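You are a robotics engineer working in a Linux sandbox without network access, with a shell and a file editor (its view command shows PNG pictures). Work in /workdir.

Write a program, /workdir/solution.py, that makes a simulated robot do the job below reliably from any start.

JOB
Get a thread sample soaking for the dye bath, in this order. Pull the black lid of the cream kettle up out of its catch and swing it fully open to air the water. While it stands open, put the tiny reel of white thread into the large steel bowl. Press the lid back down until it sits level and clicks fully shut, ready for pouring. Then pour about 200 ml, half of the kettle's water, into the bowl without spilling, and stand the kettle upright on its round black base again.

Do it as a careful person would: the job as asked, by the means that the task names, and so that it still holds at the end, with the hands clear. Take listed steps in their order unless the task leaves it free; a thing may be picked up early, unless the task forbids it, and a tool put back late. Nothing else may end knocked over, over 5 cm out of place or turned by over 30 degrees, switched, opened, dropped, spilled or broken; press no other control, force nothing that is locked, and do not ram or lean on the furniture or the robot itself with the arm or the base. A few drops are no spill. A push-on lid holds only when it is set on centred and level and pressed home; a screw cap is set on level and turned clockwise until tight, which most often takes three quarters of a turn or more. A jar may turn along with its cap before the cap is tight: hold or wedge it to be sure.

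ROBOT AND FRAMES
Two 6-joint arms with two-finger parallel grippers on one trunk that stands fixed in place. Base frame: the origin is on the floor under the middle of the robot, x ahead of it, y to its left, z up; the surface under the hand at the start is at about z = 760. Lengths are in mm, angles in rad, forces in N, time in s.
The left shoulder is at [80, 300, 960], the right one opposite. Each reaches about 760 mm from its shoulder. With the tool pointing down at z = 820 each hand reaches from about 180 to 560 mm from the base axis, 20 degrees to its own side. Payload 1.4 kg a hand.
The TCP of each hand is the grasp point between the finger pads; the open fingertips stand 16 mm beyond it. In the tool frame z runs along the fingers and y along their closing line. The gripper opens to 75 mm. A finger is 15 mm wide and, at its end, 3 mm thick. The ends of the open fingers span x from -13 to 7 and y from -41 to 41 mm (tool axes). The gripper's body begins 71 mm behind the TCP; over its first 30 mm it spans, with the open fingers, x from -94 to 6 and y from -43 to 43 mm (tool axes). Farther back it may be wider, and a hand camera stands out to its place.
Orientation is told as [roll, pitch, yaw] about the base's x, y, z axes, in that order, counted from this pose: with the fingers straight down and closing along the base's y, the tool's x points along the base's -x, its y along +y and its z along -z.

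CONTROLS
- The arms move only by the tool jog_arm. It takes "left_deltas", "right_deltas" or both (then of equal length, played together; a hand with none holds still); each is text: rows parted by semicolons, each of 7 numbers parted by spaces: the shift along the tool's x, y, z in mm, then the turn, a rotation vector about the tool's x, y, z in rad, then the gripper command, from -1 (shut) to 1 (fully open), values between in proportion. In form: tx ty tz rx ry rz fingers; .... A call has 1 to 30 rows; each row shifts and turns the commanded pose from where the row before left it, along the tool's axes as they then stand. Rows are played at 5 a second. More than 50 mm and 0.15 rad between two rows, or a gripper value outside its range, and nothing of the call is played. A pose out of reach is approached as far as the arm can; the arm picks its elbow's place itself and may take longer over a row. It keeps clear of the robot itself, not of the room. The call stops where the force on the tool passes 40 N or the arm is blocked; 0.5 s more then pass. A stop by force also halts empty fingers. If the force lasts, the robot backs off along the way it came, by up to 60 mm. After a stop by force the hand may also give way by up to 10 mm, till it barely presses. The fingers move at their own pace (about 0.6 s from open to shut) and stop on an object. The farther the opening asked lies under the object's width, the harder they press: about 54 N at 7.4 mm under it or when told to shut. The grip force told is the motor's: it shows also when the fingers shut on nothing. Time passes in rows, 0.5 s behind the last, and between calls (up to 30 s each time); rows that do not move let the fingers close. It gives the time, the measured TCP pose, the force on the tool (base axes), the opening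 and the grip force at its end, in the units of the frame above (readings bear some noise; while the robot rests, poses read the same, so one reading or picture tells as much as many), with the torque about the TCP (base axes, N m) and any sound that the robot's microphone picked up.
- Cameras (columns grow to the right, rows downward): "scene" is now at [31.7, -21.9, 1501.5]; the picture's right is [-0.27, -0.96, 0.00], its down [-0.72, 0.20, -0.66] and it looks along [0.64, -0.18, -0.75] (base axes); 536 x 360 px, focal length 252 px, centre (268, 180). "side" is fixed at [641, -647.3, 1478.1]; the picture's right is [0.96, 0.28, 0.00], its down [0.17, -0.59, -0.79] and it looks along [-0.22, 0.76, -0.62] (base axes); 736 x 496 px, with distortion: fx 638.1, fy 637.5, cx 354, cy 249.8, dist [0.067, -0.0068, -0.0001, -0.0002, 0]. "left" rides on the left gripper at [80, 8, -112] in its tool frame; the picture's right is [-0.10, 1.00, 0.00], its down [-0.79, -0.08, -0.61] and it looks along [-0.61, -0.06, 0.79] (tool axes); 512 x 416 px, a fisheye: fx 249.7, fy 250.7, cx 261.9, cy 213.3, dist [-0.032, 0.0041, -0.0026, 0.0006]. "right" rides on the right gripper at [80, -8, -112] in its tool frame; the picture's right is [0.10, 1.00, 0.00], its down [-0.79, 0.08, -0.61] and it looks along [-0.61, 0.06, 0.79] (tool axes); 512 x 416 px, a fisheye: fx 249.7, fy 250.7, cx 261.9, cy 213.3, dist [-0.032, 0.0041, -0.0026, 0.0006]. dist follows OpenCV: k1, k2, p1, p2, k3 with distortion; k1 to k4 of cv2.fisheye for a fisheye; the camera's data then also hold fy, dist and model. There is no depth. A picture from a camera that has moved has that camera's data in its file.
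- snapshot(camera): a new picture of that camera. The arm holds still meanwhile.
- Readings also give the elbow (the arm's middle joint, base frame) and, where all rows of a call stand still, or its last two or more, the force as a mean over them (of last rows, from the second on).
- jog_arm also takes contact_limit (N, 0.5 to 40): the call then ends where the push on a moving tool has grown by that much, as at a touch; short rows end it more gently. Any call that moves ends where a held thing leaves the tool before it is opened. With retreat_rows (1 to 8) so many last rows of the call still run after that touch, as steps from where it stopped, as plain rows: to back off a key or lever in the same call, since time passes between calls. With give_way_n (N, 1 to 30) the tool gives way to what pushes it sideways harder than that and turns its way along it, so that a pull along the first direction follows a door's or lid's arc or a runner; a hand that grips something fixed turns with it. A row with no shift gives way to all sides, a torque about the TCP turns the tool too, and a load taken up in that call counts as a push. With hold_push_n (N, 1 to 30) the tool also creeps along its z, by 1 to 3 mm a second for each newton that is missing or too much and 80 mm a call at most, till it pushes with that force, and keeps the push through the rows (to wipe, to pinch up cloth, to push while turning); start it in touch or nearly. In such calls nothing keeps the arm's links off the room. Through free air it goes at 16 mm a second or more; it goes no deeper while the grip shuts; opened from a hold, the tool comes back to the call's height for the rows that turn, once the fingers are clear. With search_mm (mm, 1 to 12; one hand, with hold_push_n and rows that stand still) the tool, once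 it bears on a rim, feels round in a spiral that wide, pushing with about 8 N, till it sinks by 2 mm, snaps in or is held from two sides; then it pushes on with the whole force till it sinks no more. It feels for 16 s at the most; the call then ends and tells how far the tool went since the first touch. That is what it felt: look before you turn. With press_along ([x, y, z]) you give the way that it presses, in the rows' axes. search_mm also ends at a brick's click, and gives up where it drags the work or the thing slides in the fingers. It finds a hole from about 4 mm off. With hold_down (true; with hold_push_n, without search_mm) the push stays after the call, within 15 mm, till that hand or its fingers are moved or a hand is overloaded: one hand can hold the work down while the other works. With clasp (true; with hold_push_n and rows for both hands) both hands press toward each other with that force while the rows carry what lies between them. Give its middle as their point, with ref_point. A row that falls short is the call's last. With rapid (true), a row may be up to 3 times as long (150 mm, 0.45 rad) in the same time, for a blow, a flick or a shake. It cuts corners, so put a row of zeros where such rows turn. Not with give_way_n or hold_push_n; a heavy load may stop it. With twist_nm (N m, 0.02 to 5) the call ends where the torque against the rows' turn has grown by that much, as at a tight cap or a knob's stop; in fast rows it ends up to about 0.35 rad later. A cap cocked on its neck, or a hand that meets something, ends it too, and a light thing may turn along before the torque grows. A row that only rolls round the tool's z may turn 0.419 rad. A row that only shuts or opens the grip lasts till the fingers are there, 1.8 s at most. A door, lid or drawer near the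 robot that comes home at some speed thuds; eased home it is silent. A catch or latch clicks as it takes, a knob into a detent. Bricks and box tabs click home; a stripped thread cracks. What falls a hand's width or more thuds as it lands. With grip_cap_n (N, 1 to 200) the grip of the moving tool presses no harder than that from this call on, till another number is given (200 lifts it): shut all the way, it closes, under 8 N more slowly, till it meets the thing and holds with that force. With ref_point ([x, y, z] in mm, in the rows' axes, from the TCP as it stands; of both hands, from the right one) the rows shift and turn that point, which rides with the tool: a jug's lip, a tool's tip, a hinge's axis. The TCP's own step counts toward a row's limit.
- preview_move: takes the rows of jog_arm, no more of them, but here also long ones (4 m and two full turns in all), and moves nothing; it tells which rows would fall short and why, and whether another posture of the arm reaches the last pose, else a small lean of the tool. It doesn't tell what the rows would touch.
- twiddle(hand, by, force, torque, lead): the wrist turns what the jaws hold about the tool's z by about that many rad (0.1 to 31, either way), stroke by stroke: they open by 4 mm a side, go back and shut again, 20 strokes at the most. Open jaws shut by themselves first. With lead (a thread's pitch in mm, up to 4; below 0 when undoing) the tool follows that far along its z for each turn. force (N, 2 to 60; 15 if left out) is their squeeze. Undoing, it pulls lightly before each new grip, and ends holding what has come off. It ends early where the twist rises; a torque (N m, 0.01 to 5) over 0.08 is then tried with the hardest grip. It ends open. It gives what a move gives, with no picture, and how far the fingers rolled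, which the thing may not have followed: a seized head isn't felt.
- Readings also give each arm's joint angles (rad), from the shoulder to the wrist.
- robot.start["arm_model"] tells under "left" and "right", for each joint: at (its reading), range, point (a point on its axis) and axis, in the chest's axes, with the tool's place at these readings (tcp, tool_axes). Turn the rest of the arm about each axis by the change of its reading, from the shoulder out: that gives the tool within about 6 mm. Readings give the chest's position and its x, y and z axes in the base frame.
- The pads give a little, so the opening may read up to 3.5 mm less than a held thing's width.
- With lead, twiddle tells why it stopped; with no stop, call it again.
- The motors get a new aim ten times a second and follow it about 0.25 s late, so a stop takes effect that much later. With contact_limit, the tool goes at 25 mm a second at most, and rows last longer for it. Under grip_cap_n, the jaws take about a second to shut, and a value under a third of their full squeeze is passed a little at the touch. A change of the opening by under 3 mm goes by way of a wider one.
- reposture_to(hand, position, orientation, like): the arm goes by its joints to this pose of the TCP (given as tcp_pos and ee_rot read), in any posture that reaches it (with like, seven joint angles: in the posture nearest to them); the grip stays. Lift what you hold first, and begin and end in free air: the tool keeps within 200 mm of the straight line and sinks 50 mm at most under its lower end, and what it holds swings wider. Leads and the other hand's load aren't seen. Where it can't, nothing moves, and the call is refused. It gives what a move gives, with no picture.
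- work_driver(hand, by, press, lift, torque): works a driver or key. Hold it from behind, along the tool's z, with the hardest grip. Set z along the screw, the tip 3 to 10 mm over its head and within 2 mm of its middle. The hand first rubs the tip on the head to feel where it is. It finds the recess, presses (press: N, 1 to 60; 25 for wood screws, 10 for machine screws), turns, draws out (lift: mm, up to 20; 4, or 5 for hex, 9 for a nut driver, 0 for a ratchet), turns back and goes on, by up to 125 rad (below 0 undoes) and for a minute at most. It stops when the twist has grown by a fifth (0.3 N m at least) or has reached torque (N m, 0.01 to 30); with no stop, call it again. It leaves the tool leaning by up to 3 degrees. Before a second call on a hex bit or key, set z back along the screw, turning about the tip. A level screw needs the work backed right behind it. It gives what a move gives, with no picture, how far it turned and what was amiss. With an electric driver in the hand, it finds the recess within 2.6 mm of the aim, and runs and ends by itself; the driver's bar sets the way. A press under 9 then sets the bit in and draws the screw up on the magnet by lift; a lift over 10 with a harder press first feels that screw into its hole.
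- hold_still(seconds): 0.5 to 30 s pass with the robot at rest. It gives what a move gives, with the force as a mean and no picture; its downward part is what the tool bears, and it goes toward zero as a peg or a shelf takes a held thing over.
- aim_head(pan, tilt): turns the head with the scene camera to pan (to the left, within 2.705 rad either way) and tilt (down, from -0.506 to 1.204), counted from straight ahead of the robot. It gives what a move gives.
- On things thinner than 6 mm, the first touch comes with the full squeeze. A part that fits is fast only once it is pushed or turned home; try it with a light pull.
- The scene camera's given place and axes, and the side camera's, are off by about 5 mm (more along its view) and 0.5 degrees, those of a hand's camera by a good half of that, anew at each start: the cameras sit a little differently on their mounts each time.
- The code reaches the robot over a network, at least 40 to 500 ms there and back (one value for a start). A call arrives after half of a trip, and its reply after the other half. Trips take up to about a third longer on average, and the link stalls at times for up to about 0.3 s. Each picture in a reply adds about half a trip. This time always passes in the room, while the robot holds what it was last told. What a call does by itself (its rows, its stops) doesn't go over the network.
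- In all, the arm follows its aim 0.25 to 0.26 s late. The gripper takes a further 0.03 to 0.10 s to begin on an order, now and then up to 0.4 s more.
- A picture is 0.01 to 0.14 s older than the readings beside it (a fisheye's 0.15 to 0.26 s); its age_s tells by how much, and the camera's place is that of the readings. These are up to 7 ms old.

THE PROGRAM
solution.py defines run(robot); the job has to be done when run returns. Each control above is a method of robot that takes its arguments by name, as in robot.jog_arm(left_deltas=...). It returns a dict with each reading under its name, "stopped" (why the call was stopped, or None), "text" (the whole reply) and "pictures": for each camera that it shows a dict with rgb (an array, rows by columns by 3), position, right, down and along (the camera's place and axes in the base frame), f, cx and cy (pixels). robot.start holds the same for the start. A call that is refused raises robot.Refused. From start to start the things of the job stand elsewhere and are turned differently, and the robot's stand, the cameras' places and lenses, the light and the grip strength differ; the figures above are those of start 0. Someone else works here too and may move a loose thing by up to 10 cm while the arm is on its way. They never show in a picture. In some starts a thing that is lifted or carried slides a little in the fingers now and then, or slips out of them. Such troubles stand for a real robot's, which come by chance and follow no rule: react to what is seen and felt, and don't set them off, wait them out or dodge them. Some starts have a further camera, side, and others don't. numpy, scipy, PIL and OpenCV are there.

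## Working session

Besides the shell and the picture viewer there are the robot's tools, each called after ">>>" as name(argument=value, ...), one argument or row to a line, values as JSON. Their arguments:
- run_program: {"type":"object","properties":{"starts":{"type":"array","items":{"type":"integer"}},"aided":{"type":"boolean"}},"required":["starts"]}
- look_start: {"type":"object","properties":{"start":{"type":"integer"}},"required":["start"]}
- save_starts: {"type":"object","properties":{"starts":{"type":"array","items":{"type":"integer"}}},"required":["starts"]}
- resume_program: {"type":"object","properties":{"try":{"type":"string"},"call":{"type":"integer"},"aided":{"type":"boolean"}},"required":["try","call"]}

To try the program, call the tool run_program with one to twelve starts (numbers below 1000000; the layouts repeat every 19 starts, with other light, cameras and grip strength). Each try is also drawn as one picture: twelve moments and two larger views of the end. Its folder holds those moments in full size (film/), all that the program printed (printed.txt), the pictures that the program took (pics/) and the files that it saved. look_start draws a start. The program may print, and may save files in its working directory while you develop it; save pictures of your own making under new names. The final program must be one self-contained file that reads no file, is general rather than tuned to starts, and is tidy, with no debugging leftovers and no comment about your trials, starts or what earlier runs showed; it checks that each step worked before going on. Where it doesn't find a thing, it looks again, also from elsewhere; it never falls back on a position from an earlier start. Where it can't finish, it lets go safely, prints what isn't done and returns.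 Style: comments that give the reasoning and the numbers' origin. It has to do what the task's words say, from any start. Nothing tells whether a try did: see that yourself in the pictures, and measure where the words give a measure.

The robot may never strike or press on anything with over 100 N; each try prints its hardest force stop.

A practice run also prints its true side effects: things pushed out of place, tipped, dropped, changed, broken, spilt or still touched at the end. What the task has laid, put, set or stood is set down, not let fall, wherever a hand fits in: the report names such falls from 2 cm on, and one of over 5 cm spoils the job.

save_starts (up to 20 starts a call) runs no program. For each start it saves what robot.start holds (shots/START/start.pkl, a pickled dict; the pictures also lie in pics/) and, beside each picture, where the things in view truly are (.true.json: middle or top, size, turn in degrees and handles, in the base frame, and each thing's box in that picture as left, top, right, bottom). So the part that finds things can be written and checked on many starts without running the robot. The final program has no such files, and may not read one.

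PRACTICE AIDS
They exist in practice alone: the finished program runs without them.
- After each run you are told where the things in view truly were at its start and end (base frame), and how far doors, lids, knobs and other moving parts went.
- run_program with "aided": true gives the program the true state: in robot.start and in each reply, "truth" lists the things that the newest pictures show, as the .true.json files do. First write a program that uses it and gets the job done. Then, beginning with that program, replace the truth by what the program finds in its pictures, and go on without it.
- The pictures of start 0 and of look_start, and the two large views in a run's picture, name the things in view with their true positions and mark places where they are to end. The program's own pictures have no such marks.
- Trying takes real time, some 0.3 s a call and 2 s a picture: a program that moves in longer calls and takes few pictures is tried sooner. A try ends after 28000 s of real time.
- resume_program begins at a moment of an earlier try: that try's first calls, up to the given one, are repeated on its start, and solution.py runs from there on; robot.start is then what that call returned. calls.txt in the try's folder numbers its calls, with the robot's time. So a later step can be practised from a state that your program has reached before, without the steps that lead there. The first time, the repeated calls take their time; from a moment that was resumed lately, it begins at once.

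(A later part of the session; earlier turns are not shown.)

```bash
cd /workdir/dev; ls; wc -l p1.py p2.py p3.py p4.py dv.py go.py; cat mk2.sh; cat go.py; cat dv.py
```

```text
K.pkl
aid.py
bundle.py
dbg.py
dbg2.py
dv.py
e1.py
e10x.py
e11x.py
e12x.py
e13x.py
e14x.py
e2.py
e3.py
e4.py
e5.py
e6.py
e7.py
e8.py
e9x.py
exlib.py
fits.pkl
geo.py
go.py
kshape.py
mk.sh
mk2.sh
mont.py
p1.py
p2.py
p3.py
p4.py
peak.sh
reach.py
shape.py
show.py
t1.py
t10.py
t11.py
t12.py
t13.py
t14.py
t15.py
t16.py
t2.py
t3.py
t4.py
t5.py
t6.py
t7.py
t8.py
t9.py
vis.py
  312 p1.py
  163 p2.py
  123 p3.py
  428 p4.py
   70 dv.py
    7 go.py
 1103 total
#!/bin/bash
cd /workdir/dev; cat p1.py p2.py p3.py p4.py dv.py "$@" > ../solution.py

def run(robot):
    SPY[0] = robot = Spy(robot)
    try:
        Job(robot).run()
    finally:
        dump()

# ---- development hooks
import pickle, time
np.set_printoptions(precision=1, suppress=True, linewidth=200)
LOG = []
NOTES = []
def say(*a): NOTES.append(' '.join(str(x) for x in a))
class Spy:
    def __init__(s, robot):
        s.r = robot; s.start = robot.start; s.Refused = robot.Refused; s.n = 0; s.truth = {}; s.last = robot.start; s.take(robot.start); s.verbose = True
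    def take(s, r):
        for t in r.get('truth', []): s.truth[t['name']] = t
    def __getattr__(s, name):
        f = getattr(s.r, name)
        def call(**kw):
            r = f(**kw); s.n += 1; s.take(r)
            if name == 'snapshot':
                LOG.append(dict(n=s.n, camera=kw['camera'], cam=r['pictures'][kw['camera']], read={k: v for k, v in s.last.items() if k not in ('pictures', 'truth')}, truth=r.get('truth'), fits=[]))
            elif name != 'preview_move':
                s.last = r
                extra = [l for l in r['text'].split('\n') if not l.startswith(('left_', 'right_', 'chest', 'head', 'time', 'right joints', 'left joints')) and l.strip()]
                if r['stopped'] or any('ound' in l or 'hear' in l for l in extra): say('   !!', s.n, r['time_s'], r['stopped'], extra)
            return r
        return call
def st(a, tag=''):
    e = a.error(); l = a.command.minus(a.pose())
    say(f'{tag:10s} #{a.robot.n} t={a.readings["time_s"]:.1f}', a.pose().p, 'err', e[:3], np.degrees(e[3:]), 'lag', l[:3], np.degrees(l[3:]), 'F', a.read('wrist_force'), 'T', np.round(a.read('wrist_torque'), 2).tolist(), 'op', a.read('opening'), a.read('grasp_force'))
def tr(robot, *names):
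    say('      ', *[(n, {k: v for k, v in robot.truth[n].items() if k in ('centre', 'tilt', 'yaw', 'now')}) for n in names])
def dump():
    pickle.dump(LOG, open('log.pkl', 'wb')); open('notes.txt', 'w').write('\n'.join(NOTES) + '\n')
SPY = [None]
def fmt(x):
    if isinstance(x, Pose): return f'<{x.p} {np.degrees(Rotation.from_matrix(x.R).as_euler("xyz"))}>'
    if isinstance(x, Arm):
        e = x.error(); l = x.command.minus(x.pose())
        return f'[{x.side} {x.pose().p} err {e[:3]} {np.degrees(e[3:])} lag {l[:3]} {np.degrees(l[3:])} F {x.read("wrist_force")} op {x.read("opening")}]'
    if isinstance(x, (float, np.floating)): return f'{x:.2f}'
    return str(x)
def note(*a):
    r = SPY[0]
    say(f'#{r.n} t={r.last["time_s"]:.0f}', *[fmt(x) for x in a])
    if a[0] == 'watch' and 'kettle' in r.truth:
        k = true_kettle(r.truth); d = a[2].minus(k)
        NOTES[-1] = f'#{r.n} t={r.last["time_s"]:.0f} watch {a[1]:.2f} true {k.p} tilt {np.degrees(tilt_of(k)):.2f} lean {np.degrees(np.arcsin(k.R[2, 1])):.1f} | fit-true {d[:3]} {np.degrees(d[3:])} | err {a[4].error()[:3]} {np.degrees(a[4].error()[3:])} op {a[4].read("opening")} lead {a[4].lead[:3]} {np.degrees(a[4].lead[3:])}'
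def kettle_points(T):
    return np.array([T['kettle']['handles'][0], T['kettle lid']['centre'], T['kettle lid']['handles'][0], T['kettle lid']['pivot'], T['kettle switch']['centre'], T['kettle switch']['handles'][0], T['kettle switch']['pivot']], float)
KP = standing(560, -140, 776, np.pi / 2).inv()(np.array([[560, -265, 889], [561, -143, 975], [560, -127, 998], [560, -202, 975], [463, -195, 798], [459, -198, 802], [497, -176, 798.]]))
def true_kettle(T):
    P = kettle_points(T); R = Rotation.align_vectors(P - P.mean(0), KP - KP.mean(0))[0].as_matrix()
    return Pose(P.mean(0) - R @ KP.mean(0), R)
_fit = fit
def fit(view, shape, guess, spread, width):
    pose, score = _fit(view, shape, guess, spread, width)
    name = shape.__qualname__.split('.')[0]
    if len(LOG) and LOG[-1]['camera'] == 'scene' and score < 0.6: return pose, score
    if LOG:
        LOG[-1]['fits'].append(dict(name=name, guess=(guess.p, guess.R), pose=(pose.p, pose.R), score=score, spread=spread, width=width, view=(view.pose.p, view.pose.R),
            angle=shape.__closure__[0].cell_contents if shape.__closure__ else None))
        d = pose.minus(guess)
        if QUIET[0] is False: say(f'      fit #{SPY[0].n}', name, round(score, 2), d[:3], np.degrees(d[3:]))
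    return pose, score
QUIET = [False]

def joints(a):
    q = a.read('joint angles'); here = a.chain(q)[0]
    qc = a.posture(here.moved(a.command.minus(a.pose())))[0]
    tool, J = a.chain(q); lift = 10 * UP
    tau = J.T @ np.r_[lift, np.cross(tool.R @ a.balance, lift)] / 1000
    return 'dq', np.degrees(qc - q)[JOINTS], 'dq10', np.degrees(tau / STIFFNESS), 'q', np.round(q[JOINTS], 2).tolist()
```

```bash
cd /workdir/dev; cat p1.py
```

```text
import cv2
import numpy as np
from scipy.spatial.transform import Rotation

deg = np.radians
UP = np.array([0.0, 0.0, 1.0])
TOOL_DOWN = np.diag([-1.0, 1.0, -1.0])      # the tool's axes at roll, pitch and yaw zero
TABLE = 760.0                               # the work surface, from the task sheet


class Failed(Exception):
    """A step cannot be finished; the text says why."""


# ------------------------------------------------------------------ geometry

def unit(v):
    v = np.asarray(v, float)
    return v / (np.linalg.norm(v, axis=-1, keepdims=True) + 1e-12)


def turn(vector):
    return Rotation.from_rotvec(np.asarray(vector, float)).as_matrix()


class Pose:
    """A place and an orientation. A change of pose is six numbers: shift and turn, in base axes."""

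    def __init__(self, p=(0, 0, 0), R=np.eye(3)):
        self.p, self.R = np.array(p, float), np.array(R, float)

    def __matmul__(self, other):
        return Pose(self.p + self.R @ other.p, self.R @ other.R)

    def __call__(self, points):
        return np.asarray(points, float) @ self.R.T + self.p

    def inv(self):
        return Pose(-self.R.T @ self.p, self.R.T)

    def moved(self, change):
        return Pose(self.p + change[:3], turn(change[3:]) @ self.R)

    def minus(self, other):
        return np.r_[self.p - other.p, Rotation.from_matrix(self.R @ other.R.T).as_rotvec()]

    def shifted(self, shift):
        return Pose(self.p + shift, self.R)

    def back(self, mm):
        """A tool pose drawn back along its fingers."""
        return self.shifted(-mm * self.R[:, 2])

    def upright(self, about=(0, 0, 0)):
        """The same without its lean; the point `about` of the thing stays where it is."""
        R = turn(UP * self.yaw())
        return Pose(self(about) - R @ about, R)

    def yaw(self):
        return np.arctan2(self.R[1, 0] - self.R[0, 1], self.R[0, 0] + self.R[1, 1])

    def lean(self):
        return np.arccos(np.clip(self.R[2, 2], -1, 1))


def standing(x, y, z, yaw=0.0):
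    return Pose((x, y, z), turn(UP * yaw))


def pointing(pitch, yaw):
    """Tool axes: fingers `pitch` below level towards `yaw`, closing level, camera underneath."""
    return turn(UP * yaw) @ turn((0, pitch - np.pi / 2, 0)) @ TOOL_DOWN


def hand_solids(opening):
    """The gripper as convex pieces in the tool frame, from the task sheet and its own camera."""
    solids = [[(x, y, z) for x in (-96, 10) for y in (-50, 50) for z in (-72, -90)],      # rails
              [(x, y, z) for x in (-96, -45) for y in (-50, 50) for z in (-52, -72)],     # slides
              [(x, y, z) for x in (-75, -10) for y in (-33, 33) for z in (-90, -190)]]    # motors
    wedge = ((-13, 0, 16), (7, 0, 16), (-13, 3, 16), (7, 3, 16), (-62, 0, -42), (-62, 20, -55),
             (12, 0, -66), (12, 25, -58), (12, 25, -70), (-62, 0, -70), (-62, 25, -70))
    solids += [[(x, s * (opening / 2 + y), z) for x, y, z in wedge] for s in (-1, 1)]
    return [np.array(s, float) for s in solids]


def fill(solid):
    """Points all over a convex piece: along the lines between any two of its corners."""
    t = np.linspace(0, 1, 5)[:, None, None, None]
    return np.unique((solid[None, :, None] * t + solid[None, None] * (1 - t)).reshape(-1, 3), axis=0)


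# ------------------------------------------------------------------ pictures

class View:
    """A picture with its camera. For a hand's camera `hand` is the tool pose that goes with it."""

    def __init__(self, picture, hand=None, opening=75.0, correction=Pose()):
        self.rgb = np.ascontiguousarray(picture['rgb'][:, :, :3]).astype(np.float32)
        self.log = np.log(self.rgb + 20)        # ratios of brightness do not depend on exposure
        self.pose = Pose(picture['position'], np.array([picture[k] for k in ('right', 'down', 'along')]).T)
        self.focal = np.array([picture['f'], picture.get('fy', picture['f'])])
        self.centre = np.array([picture['cx'], picture['cy']]) - 0.5
        self.fisheye = picture.get('model') == 'fisheye'
        self.dist = np.array(picture['dist'] if self.fisheye else np.zeros(4), float)
        self.pivot = self.pose.p if hand is None else correction(hand.p)
        free = np.zeros(self.rgb.shape[:2], np.uint8)
        free[2:-2, 2:-2] = 1
        if hand is not None:                    # the fisheye's dark corners and the gripper hide things
            v, u = np.indices(free.shape)
            free[np.hypot(u - self.centre[0], v - self.centre[1]) > 252] = 0
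            for solid in hand_solids(opening):
                cv2.fillConvexPoly(free, cv2.convexHull(self.project(hand(fill(solid))).astype(np.int32)), 0)
            free = cv2.erode(free, np.ones((5, 5), np.uint8))
        self.free = free.astype(np.float32)
        self.pose = correction @ self.pose

    def project(self, points):
        c = (np.asarray(points, float) - self.pose.p) @ self.pose.R
        r = np.hypot(c[..., 0], c[..., 1]) + 1e-9
        if self.fisheye:
            a, k = np.arctan2(r, c[..., 2]), self.dist
            a2 = a * a
            a = a * (1 + a2 * (k[0] + a2 * (k[1] + a2 * (k[2] + a2 * k[3]))))
        else:
            a = r / np.maximum(c[..., 2], 1.0)
        return c[..., :2] * (a / r)[..., None] * self.focal + self.centre


def sample(image, uv):
    """Bilinear values at any array of pixel places, zero outside (cv2.remap wants a 2-D map)."""
    flat = np.asarray(uv, np.float32).reshape(-1, 2)
    grid = np.r_[flat, np.zeros((-len(flat) % 1024, 2), np.float32)].reshape(-1, 1024, 2)
    values = cv2.remap(image, grid, None, cv2.INTER_LINEAR).reshape((-1,) + image.shape[2:])
    return values[:len(flat)].reshape(uv.shape[:-1] + image.shape[2:])


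# A thing is known by its shape: a function that gives, for an eye in the thing's own frame, the
# edges that this eye sees. Each row holds a point, the edge's direction, the way out of the thing,
# a sign (1: brighter inside, -1: darker inside, 0: either) and a weight.

def curve(points, out, sign, weight=1.0):
    n = len(points)
    return np.c_[points, unit(np.gradient(points, axis=0)), np.broadcast_to(out, (n, 3)),
                 np.full(n, sign), np.full(n, weight)]


def arc(r, z, start=0.0, end=2 * np.pi, n=32):
    a = start + (end - start) * (np.arange(n) + 0.5) / n
    return np.c_[r * np.cos(a), r * np.sin(a), np.full(n, float(z))]


def circle(r, z, sign, weight=1.0, start=0.0, end=2 * np.pi, n=32):
    points = arc(r, z, start, end, n)
    return curve(points, points * (1, 1, 0), sign, weight)


def flanks(eye, low, high, n, sign, weight=1.0):
    """The two edges of a cone between the (radius, height) pairs, and the angles where they lie."""
    r_eye = low[0] + (high[0] - low[0]) * (eye[2] - low[1]) / (high[1] - low[1])
    half = np.arccos(np.clip(r_eye / (np.hypot(eye[0], eye[1]) + 1e-9), -1, 1))
    angles = np.arctan2(eye[1], eye[0]) + np.array([-half, half])
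    r, z = np.linspace(low, high, n).T
    return [curve(np.c_[r * np.cos(a), r * np.sin(a), z], (np.cos(a), np.sin(a), 0), sign, weight)
            for a in angles], angles


def silhouette(eye, solid, n, sign, weight=1.0):
    """The outline of a convex solid that is given by points on it."""
    middle = solid.mean(0)
    axes = np.linalg.svd((middle - eye)[None])[2]
    seen = (solid - eye) @ axes.T
    flat = seen[:, 1:] / seen[:, :1]
    loop = cv2.convexHull(flat.astype(np.float32), returnPoints=False)[:, 0]
    loop = np.r_[loop, loop[0]]
    way = np.r_[0, np.cumsum(np.linalg.norm(np.diff(flat[loop], axis=0), axis=1))]
    at = way[-1] * (np.arange(n) + 0.5) / n
    points = np.stack([np.interp(at, way, solid[loop, i]) for i in range(3)], 1)
    return curve(points, points - middle, sign, weight)


def placed(edges, pose):
    return np.c_[pose(edges[:, :3]), edges[:, 3:6] @ pose.R.T, edges[:, 6:9] @ pose.R.T, edges[:, 9:]]


def in_picture(view, edges):
    """Pixel places of edges given in the base frame, and their outward normals in the picture."""
    uv = view.project(edges[:, :3])
    along = unit(view.project(edges[:, :3] + 0.1 * edges[:, 3:6]) - uv)
    normal = np.c_[-along[:, 1], along[:, 0]]
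    out = view.project(edges[:, :3] + 0.1 * unit(edges[:, 6:9])) - uv
    return uv, normal * np.where((out * normal).sum(1) < 0, -1, 1)[:, None]


def contrast(inner, outer, sign):
    """How well two colours fit an edge of this sign; a change of hue counts for unsigned ones."""
    d = inner - outer
    bright = (d[..., 0] + d[..., 1] + d[..., 2]) / 3
    return np.where(sign == 0, np.abs(bright) + np.abs(d[..., 0] - d[..., 2]), sign * bright)


def doubt(pose, pivot, shift, swing, slide=0.0, spin=0.0):
    """Columns of likely pose changes: the camera's own shift and its swing about `pivot`, and the
    thing's slide and spin on the table."""
    columns = [np.r_[e * np.hypot(shift, slide * (1 - e[2])), 0, 0, 0] for e in np.eye(3)]
    columns += [np.r_[np.cross(e, pose.p - pivot), e] * swing for e in np.eye(3)]
    return np.array(columns + [np.r_[0, 0, 0, UP * spin]]).T


def edge_score(view, image, points, edges, normal, gap):
    """Mean contrast across the edges, for many placings (first axis of `points`) at once."""
    uv = view.project(points)
    inner, outer = uv - gap * normal, uv + gap * normal
    seen = sample(view.free, inner) * sample(view.free, outer)
    # Capping keeps one strong edge from outvoting the shape; hidden points get a small flat vote.
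    votes = np.clip(contrast(sample(image, inner), sample(image, outer), edges[:, 9]), -0.5, 0.5)
    return (votes * seen + 0.15 * (1 - seen)) @ edges[:, 10] / edges[:, 10].sum()


def search(view, shape, guess, spread, width, n=1200):
    """Coarse fit: draw poses from `spread`, keep the best and narrow down, from blurred to sharp.
    Contrast is taken no farther from an edge than `width`, half the thing's thinnest main part."""
    rng = np.random.default_rng(0)
    k = spread.shape[1]
    draws, pose = rng.normal(size=(3 * n, k)), guess
    draws[0] = 0
    for gap in (14, 9, 6, 4, 2.5):
        edges = shape(pose.inv()(view.pose.p))
        now = placed(edges, pose)
        gaps = np.clip(width * view.focal[0] / np.linalg.norm(now[:, :3] - view.pose.p, axis=1), 1.5, gap)
        image = cv2.GaussianBlur(view.log, (0, 0), np.median(gaps) / 2)
        changes = draws @ spread.T
        points = edges[:, :3] @ (turn(changes[:, 3:]) @ guess.R).transpose(0, 2, 1)
        points += (guess.p + changes[:, :3])[:, None]
        score = edge_score(view, image, points, edges, in_picture(view, now)[1], gaps[:, None])
        top = draws[np.argsort(0.0015 * (draws ** 2).sum(1) - score)[:40]]
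        pose = guess.moved(spread @ top[0])
        scatter = rng.multivariate_normal(np.zeros(k), 0.25 * np.cov(top.T) + 0.002 * np.eye(k), n)
        draws = top[(40 * rng.random(n) ** 2).astype(int)] + scatter
        draws[:5] = top[:5]
    return pose


def find_edges(view, edges, reach):
    """For each edge point the offset (pixels, outward) to the best true edge within `reach`."""
    uv, normal = in_picture(view, edges)
    steps = np.arange(-reach - 1.5, reach + 1.6, 0.5)
    line = uv[:, None] + steps[:, None] * normal[:, None]
    aside = np.c_[normal[:, 1], -normal[:, 0]][:, None]
    profile = np.sqrt(sum(sample(view.rgb, line + k * aside) for k in (-1, 0, 1)) / 3 + 20) / 5
    steps = steps[2:-2]
    c = contrast(profile[:, :-4], profile[:, 4:], edges[:, 9:10]) * (sample(view.free, line[:, 2:-2]) > 0.99)
    peak = (c[:, 1:-1] >= c[:, :-2]) & (c[:, 1:-1] > c[:, 2:])
    merit = np.minimum(c[:, 1:-1], 0.35) * peak * np.exp(-0.8 * (steps[1:-1] / reach) ** 2)
    i, j = np.arange(len(edges)), merit.argmax(1) + 1
    before, at, after = c[i, j - 1], c[i, j], c[i, j + 1]
    offset = steps[j] + 0.25 * np.clip((before - after) / np.minimum(before - 2 * at + after, -1e-6), -1, 1)
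    seen = sample(view.free, uv) > 0.99
    strength = np.clip((at - 0.04) / 0.15, 0, 1) * (merit[i, j - 1] > 0) * seen
    return uv, normal, offset, strength, seen


def agreement(view, shape, pose):
    """The share of the shape's edges that the picture shows within about a pixel. A shape that is
    mostly out of sight cannot score."""
    edges = placed(shape(pose.inv()(view.pose.p)), pose)
    _, _, offset, strength, seen = find_edges(view, edges, 2)
    hits = np.minimum(2 * strength, 1) * np.exp(-0.4 * offset ** 2)
    return hits @ edges[:, 10] / max(seen @ edges[:, 10], 0.5 * edges[:, 10].sum())


def refine(view, shape, pose, guess, spread, reaches=(5, 4, 3, 3, 2, 2, 2)):
    """Fine fit: robust least squares of the shape onto the nearest edges, held by the guess."""
    hold = np.linalg.inv(spread @ spread.T + np.diag([1e-4] * 3 + [1e-8] * 3))
    for reach in reaches:
        edges = placed(shape(pose.inv()(view.pose.p)), pose)
        uv, normal, offset, strength, _ = find_edges(view, edges, reach)
        slope = np.stack([((view.project(edges[:, :3] + 0.1 * e) - uv) * normal).sum(1) * 10 for e in np.eye(3)], 1)
        J = np.c_[slope, np.cross(edges[:, :3] - pose.p, slope)]
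        change = np.zeros(6)
        for _ in range(4):
            w = strength * edges[:, 10] / (1 + ((offset - J @ change) / (0.4 * reach)) ** 2) ** 2
            change = np.linalg.solve((J.T * w) @ J + hold, (J.T * w) @ offset - hold @ pose.minus(guess))
        pose = pose.moved(change)
    return pose


def fit(view, shape, guess, spread, width):
    """The pose of a thing near `guess` and how well it agrees with the picture."""
    poses = [refine(view, shape, start, guess, spread) for start in (search(view, shape, guess, spread, width), guess)]
    return max(((pose, agreement(view, shape, pose)) for pose in poses), key=lambda found: found[1])


def sweep(view, shape, pose, step, gap, count):
    """Slide a shape, posed as given, all over the table; the best places, best first."""
    image = cv2.GaussianBlur(view.log, (0, 0), gap / 2)
    tile = np.arange(-50 + step / 2, 50, step)
    shifts = np.stack(np.meshgrid(tile, tile, [0.0]), -1).reshape(-1, 3)
    places, scores = [], []
    for x in np.arange(250, 851, 100):          # all that the arms can reach, and a margin
        for y in np.arange(-550, 551, 100):     # edges look much the same within one tile
            middle = Pose((x, y, pose.p[2]), pose.R)
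            edges = placed(shape(middle.inv()(view.pose.p)), middle)
            normal = in_picture(view, edges)[1]
            scores.append(edge_score(view, image, edges[:, :3] + shifts[:, None], edges, normal, gap))
            places.append(middle.p + shifts)
    places, scores = np.vstack(places), np.concatenate(scores)
    found = []
    for _ in range(count):
        found.append(Pose(places[scores.argmax()], pose.R))
        scores[np.linalg.norm(places - found[-1].p, axis=1) < 4 * step] = -1
    return found
```

```bash
cd /workdir/dev; cat p2.py p3.py
```

```text
# ------------------------------------------------------------------ the things
# Their sizes were measured in pictures. The kettle's frame lies in the middle of its underside,
# with x towards the spout; the bowl's under its middle; the reel's in its middle, z along its hole.

SEAT = TABLE + 16                   # the kettle's underside when it stands on its base
HINGE = np.array([-62.0, 0.0, 198.0])
KNOB = np.array([13.0, 0.0, 222.5])
LID_OPEN = deg(82)                  # the hinge's stop
LIP = np.array([80.0, 0.0, 195.0])
HANDLE = np.array([-125.0, 0.0, 95.0])
RIM, RIM_Z, FLOOR, FLOOR_Z = 128.0, 124.0, 56.0, 3.0        # the bowl
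WALL = np.array([(FLOOR, FLOOR_Z), (76, 20), (91, 40), (103, 65), (113, 95), (120, RIM_Z)])     # inside
REEL_R, REEL_HALF = 14.0, 21.5

LID_SOLID = np.vstack([arc(r, z, n=48) for r, z in ((58.5, 197), (58.5, 201), (50, 205), (30, 209), (5, 210.5))])
LID_SOLID[:, 0] = np.minimum(LID_SOLID[:, 0], 38)           # it is cut off short of the spout
KNOB_SOLID = np.vstack([arc(r, z) for r, z in ((8.5, -4.5), (11.6, -2), (11.6, 2), (9.5, 4))]) + KNOB


def kettle_radius(z):
    return 78.7 - 0.11 * (z - 19.4)


def handle_line():
    """The handle's middle line: out from the top, down at a slant, and back in."""
    a = np.linspace(0, np.pi / 2, 5)
    x = np.r_[-68, -77, -89 - 29.8 * np.sin(a), np.full(8, -118.8), -89 - 29.8 * np.cos(a), -82]
    z = np.r_[183.3, 183.3, 153.5 + 29.8 * np.cos(a), np.linspace(153.5, 75, 10)[1:-1], 75 - 29.8 * np.sin(a), 45.2]
    x = x - 8.4 * (183.3 - z) / 138 * np.clip((-x - 79) / 40, 0, 1)
    return np.c_[x, 0 * x, z - np.where(z > 120, 6.0, 5.0) * (x + 118.8) / 60]


def lid_pose(angle):
    """Where the lid stands in the kettle's frame when it is opened by `angle`."""
    return Pose(HINGE, turn((0, -angle, 0))) @ Pose(-HINGE)


def unhidden(edges, eye):
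    """Without the edges that the kettle's own body hides."""
    way = edges[:, None, :3] + unit(eye - edges[:, :3])[:, None] * np.array([[4], [10], [20], [35], [55], [80], [110]])
    inside = np.hypot(way[..., 0], way[..., 1]) < kettle_radius(way[..., 2]) - 1.5
    return edges[~(inside & (way[..., 2] > 0) & (way[..., 2] < 196)).any(1)]


def kettle_round(eye):
    """What looks the same however the kettle is turned: the cream cone between its black ends."""
    parts, (a0, a1) = flanks(eye, (kettle_radius(28), 28), (kettle_radius(165), 165), 18, 0)
    foot, top = arc(77.8, 19.4, a0 + 0.1, a1 - 0.1, 24), arc(58.0, 192.7, a0 + 0.1, a1 - 0.1, 24)
    return np.vstack(parts + [curve(foot, -UP, 1), curve(top, UP, 1)])


def kettle_body(eye):
    """The kettle without its lid: cone, black handle and the black frame of the gauge."""
    cone = kettle_round(eye)
    parts = [cone[(cone[:, 2] < 190) | (cone[:, 0] < 36)]]          # the spout bulges out of the rim
    line = handle_line()
    aside = unit(np.cross(np.gradient(line, axis=0), line - eye))
    parts += [curve(line + s * 10.8 * aside, s * aside, -1) for s in (-1, 1)]
    z = np.linspace(43, 140, 8)
    for s, end in ((-1, 37.6), (1, 145.6)):
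        a = 1.35 + s * 0.17 * (kettle_radius(z) / 69) ** 0.19
        parts.append(curve(np.c_[kettle_radius(z) * np.cos(a), kettle_radius(z) * np.sin(a), z], (-s, 0, 0), -1))
        parts.append(curve(arc(kettle_radius(end), end, 1.23, 1.47, 3), s * UP, -1))
    return unhidden(np.vstack(parts), eye)


def lid_shape(angle):
    def shape(eye):
        lid = lid_pose(angle)
        near = lid.inv()(eye)
        plate, knob = silhouette(near, LID_SOLID, 40, 0, 0.5), silhouette(near, KNOB_SOLID, 16, -1)
        return unhidden(placed(np.vstack([plate, knob]), lid), eye)
    return shape


def kettle_shape(angle):
    return lambda eye: np.vstack([kettle_body(eye), lid_shape(angle)(eye)])


def base_shape(eye):
    """The empty base, a dish: the far side of its rim, outside and in, and the dark near side."""
    _, (a0, a1) = flanks(eye, (89, 0), (89, 20), 2, 0)
    return np.vstack([circle(86.2, 28.3, 0, 1, a1, a0 + 2 * np.pi, 20), circle(89.1, 24.4, 1, 1, a0, a1, 20),
                      circle(79, 21, -1, 1, a1 + 0.2, a0 + 2 * np.pi - 0.2, 16), circle(87.4, 4.5, -1, 1, a0, a1, 20)])


def bowl_shape(eye):
    """The bright rim, and the edge of the flat floor as far as it shows over the rim."""
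    floor = circle(FLOOR, FLOOR_Z, 1, 0.7, n=32)
    way = floor[:, :3] + (eye - floor[:, :3]) * (RIM_Z - FLOOR_Z) / (eye[2] - FLOOR_Z)
    return np.vstack([circle(RIM, RIM_Z, 1, n=72), floor[np.hypot(way[:, 0], way[:, 1]) < RIM - 12]])


def reel_shape(eye):
    """The white flange that faces the eye, the far flange, and the greyer thread between them."""
    end = REEL_HALF if eye[2] > 0 else -REEL_HALF
    parts, (a0, a1) = flanks(eye, (12.5, -15), (12.5, 15), 5, 0, 0.5)
    near = np.vstack([arc(REEL_R, end), arc(REEL_R, end * 0.88)])
    parts += [silhouette(eye, near, 24, 1), curve(arc(REEL_R, -end, a0, a1, 10), -end * UP, 1)]
    return np.vstack(parts)



def reel_on_steel(eye):
    """On the bowl's bright floor the reel may be the darker of the two."""
    return reel_shape(eye) * (np.arange(11) != 9)


# ------------------------------------------------------------------ finding them

# Agreement of a right fit is 0.7 to 0.9. Near a good guess a wrong one stays under 0.35; the best
# of a whole table full of clutter can reach 0.6.
SURE, SURE_ANYWHERE = 0.45, 0.65


def best(fits):
    return max(fits, key=lambda found: found[1])


def locate(view, shape, z):
    """A round thing that stands anywhere on the table."""
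    return best(fit(view, shape, pose, doubt(pose, view.pivot, 4, 0.01, 8), 9)
                for pose in sweep(view, shape, standing(0, 0, z), 10, 3, 3))


def locate_kettle(view):
    """First the cone, then the way that handle and gauge are turned."""
    cone = locate(view, kettle_round, SEAT)[0]
    turned = [cone @ standing(0, 0, 0, yaw) for yaw in deg(np.arange(0, 360, 6))]
    guess = max(turned, key=lambda pose: agreement(view, kettle_body, pose))
    return fit(view, kettle_body, guess, doubt(guess, view.pivot, 3, 0.005, 3, 0.08), 9)


def lid_angle(view, kettle):
    angles = deg(np.arange(0.0, 90.0))
    return angles[np.argmax([agreement(view, lid_shape(angle), kettle) for angle in angles])]


def white_spots(view, bowl, kettle):
    """Where the reel may be, likeliest first. On a map of the table, 3 mm a cell, it is solid white
    over 9 mm with less white all round; the glare of the lamps is streaky and wears away."""
    places = np.stack(np.meshgrid(np.arange(200, 720, 3.0), np.arange(-300, 560, 3.0), [TABLE + 30]), -1)[:, :, 0]
    free = view.free.copy()
    for solid in (bowl(np.vstack([arc(RIM, RIM_Z), arc(FLOOR, 0)])), kettle(np.vstack([arc(78, 0), arc(60, 200)]))):
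        cv2.fillConvexPoly(free, cv2.convexHull(view.project(solid).astype(np.int32)), 0)
    uv = view.project(places)
    white = sample(view.rgb.min(2), uv)
    core = cv2.GaussianBlur(cv2.erode(white, np.ones((3, 3), np.uint8)), (0, 0), 1)
    soft = cv2.GaussianBlur(np.where(sample(view.free, uv) > 0.5, white, 160).astype(np.float32), (0, 0), 1.5)
    ring = np.sort([np.roll(soft, step, (0, 1)) for step in arc(15, 0, n=12)[:, :2].round().astype(int)], 0)[-3]
    score, spots = (core - 0.75 * ring) * sample(free, uv), []
    for _ in range(3):
        spots.append(places[np.unravel_index(score.argmax(), score.shape)])
        score[np.linalg.norm(places - spots[-1], axis=-1) < 50] = -np.inf
    return spots


def locate_reel(view, shape, floor, slide):
    """The reel near a point of the surface under it: standing, or lying one of four ways."""
    poses = [Pose(floor + UP * REEL_HALF)]
    poses += [Pose(floor + UP * REEL_R, turn(UP * yaw) @ turn((0, np.pi / 2, 0))) for yaw in deg([0, 45, 90, 135])]
    return best(fit(view, shape, pose, doubt(pose, view.pivot, 9, deg(1.5), slide, 0.25), 5) for pose in poses)

# ------------------------------------------------------------------ the arms

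JOINTS = [0, 1, 3, 4, 5, 6]                             # the readings' third entry is no joint
STIFFNESS = np.array([80.0, 80, 80, 10, 10, 10])       # N m/rad, from the sag under a known load


class Arm:
    """One arm. Its joints are soft, so the command has to lead the wanted pose (`goal`): by the sag
    that a known load gives, and by `lead`, which is learnt from where the readings say it got to."""

    def __init__(self, robot, side, readings):
        self.robot, self.side, self.readings = robot, side, readings
        self.command = self.goal = self.pose()
        self.lead = np.zeros(6)
        self.opening, self.heard = 75.0, ''
        self.weight, self.balance = 0.0, np.zeros(3)    # the load (N) and its middle in the tool frame

    def read(self, name):
        return np.array(self.readings[f'{self.side}_{name}'], float)

    def pose(self):
        R = Rotation.from_euler('xyz', self.read('ee_rot')).as_matrix()
        return Pose(self.read('tcp_pos'), R @ TOOL_DOWN)

    def look(self, correction=Pose()):
        picture = self.robot.snapshot(camera=self.side)['pictures'][self.side]
        return View(picture, self.pose(), float(self.read('opening')), correction)

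    def chain(self, angles):
        """The tool's pose at these joint angles, and how it shifts and turns with each joint."""
        model = self.robot.start['arm_model'][self.side]
        link, axes = Pose(self.readings['chest position']), []
        for j in JOINTS:
            point, axis = np.array(model['point'][j], float), unit(model['axis'][j])
            axes.append((link(point), link.R @ axis))
            link = link @ Pose(point, turn(axis * (angles[j] - model['at'][j]))) @ Pose(-point)
        tool = link @ Pose(model['tcp'], np.array(model['tool_axes']).T)
        return tool, np.array([np.r_[np.cross(axis, tool.p - point), axis] for point, axis in axes]).T

    def posture(self, pose):
        """Joint angles well inside their ranges for a pose (damped least squares), and the miss."""
        low, high = np.array(self.robot.start['arm_model'][self.side]['range'])[JOINTS].T
        low[2] += 0.45                                  # a nearly straight elbow has no reserve
        angles, scale = self.read('joint angles'), np.repeat([1, 200], 3)
        for _ in range(40):
            tool, J = self.chain(angles)
            error, J = pose.minus(tool) * scale, J * scale[:, None]
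            if np.linalg.norm(error) < 1:
                break
            change = np.linalg.solve(J.T @ J + 25 * np.eye(6), J.T @ error)
            angles[JOINTS] = np.clip(angles[JOINTS] + change / max(1, np.abs(change).max() / 0.3), low + 0.08, high - 0.08)
        return angles, np.linalg.norm(error)

    def reaches(self, pose):
        return self.posture(pose)[1] < 1

    def braced(self, goal):
        """The command that holds the load at `goal`: each joint is bent against its share of it."""
        if not self.weight:
            return goal
        angles, lift = self.posture(goal)[0], self.weight * UP
        tool, J = self.chain(angles)
        angles[JOINTS] += J.T @ np.r_[lift, np.cross(tool.R @ self.balance, lift)] / 1000 / STIFFNESS
        return goal.moved(self.chain(angles)[0].minus(tool))

    def take_in(self, reply):
        """Keep the readings of a reply. After a stop the robot commands the pose that it has."""
        self.readings.update(reply)
        self.heard += reply['text']
        if reply['stopped']:
            self.command = self.goal = self.pose()
            self.lead = np.zeros(6)
            raise Failed(reply['stopped'])

    def move(self, *way, opening=None, step=30.0, swing=0.1):
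        """Go through these poses, `step` mm and `swing` rad a row at most."""
        self.opening = self.opening if opening is None else opening
        path = [self.command]
        for goal in way or [self.goal]:
            start, change = path[-1], goal.moved(self.lead).minus(path[-1])
            n = int(max(np.linalg.norm(change[:3]) / step, np.linalg.norm(change[3:]) / swing)) + 1
            path += [start.moved(change * (i + 1) / n) for i in range(n)]
            self.goal = goal
        rows = [np.r_[(a.inv() @ b).minus(Pose()), self.opening / 37.5 - 1] for a, b in zip(path, path[1:])]
        self.command = path[-1]
        for first in range(0, len(rows), 30):
            text = ';'.join(' '.join(f'{v:.5f}' for v in row) for row in rows[first:first + 30])
            self.take_in(self.robot.jog_arm(**{self.side + '_deltas': text}))

    def bear(self, goal):
        """Move with a heavy load. The hand then hangs 10 cm and more under its command, which jog_arm
        takes for a blocked arm, so this goes by the joints, in the posture that the arm has."""
        command = self.braced(goal).moved(self.lead)
        angles, miss = self.posture(command)
        if miss > 15:
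            raise Failed('the load cannot be carried that far')
        euler = Rotation.from_matrix(command.R @ TOOL_DOWN).as_euler('xyz')
        self.take_in(self.robot.reposture_to(hand=self.side, position=command.p.tolist(),
                                             orientation=euler.tolist(), like=angles.tolist()))
        self.command, self.goal = command, goal

    def error(self):
        return self.goal.minus(self.pose())

    def settle(self, mm=1.5, tries=4):
        """In free air: work off what friction and sag leave of the way to the goal."""
        for _ in range(tries):
            error = self.error()
            if np.linalg.norm(error[:3]) < mm and np.linalg.norm(error[3:]) < deg(mm):
                break
            self.lead += 0.8 * error
            self.move()

    def grip(self, thinnest, thickest):
        """Shut the fingers on something of this width; the hand stays where that pulls it."""
        self.move(opening=0)
        self.goal = self.pose()
        if not thinnest <= self.read('opening') <= thickest:
            raise Failed(f"the fingers shut to {self.read('opening'):.0f} mm, which is not the right thing")

    def holds(self):
        return self.opening == 0 and self.read('opening') > 12
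```

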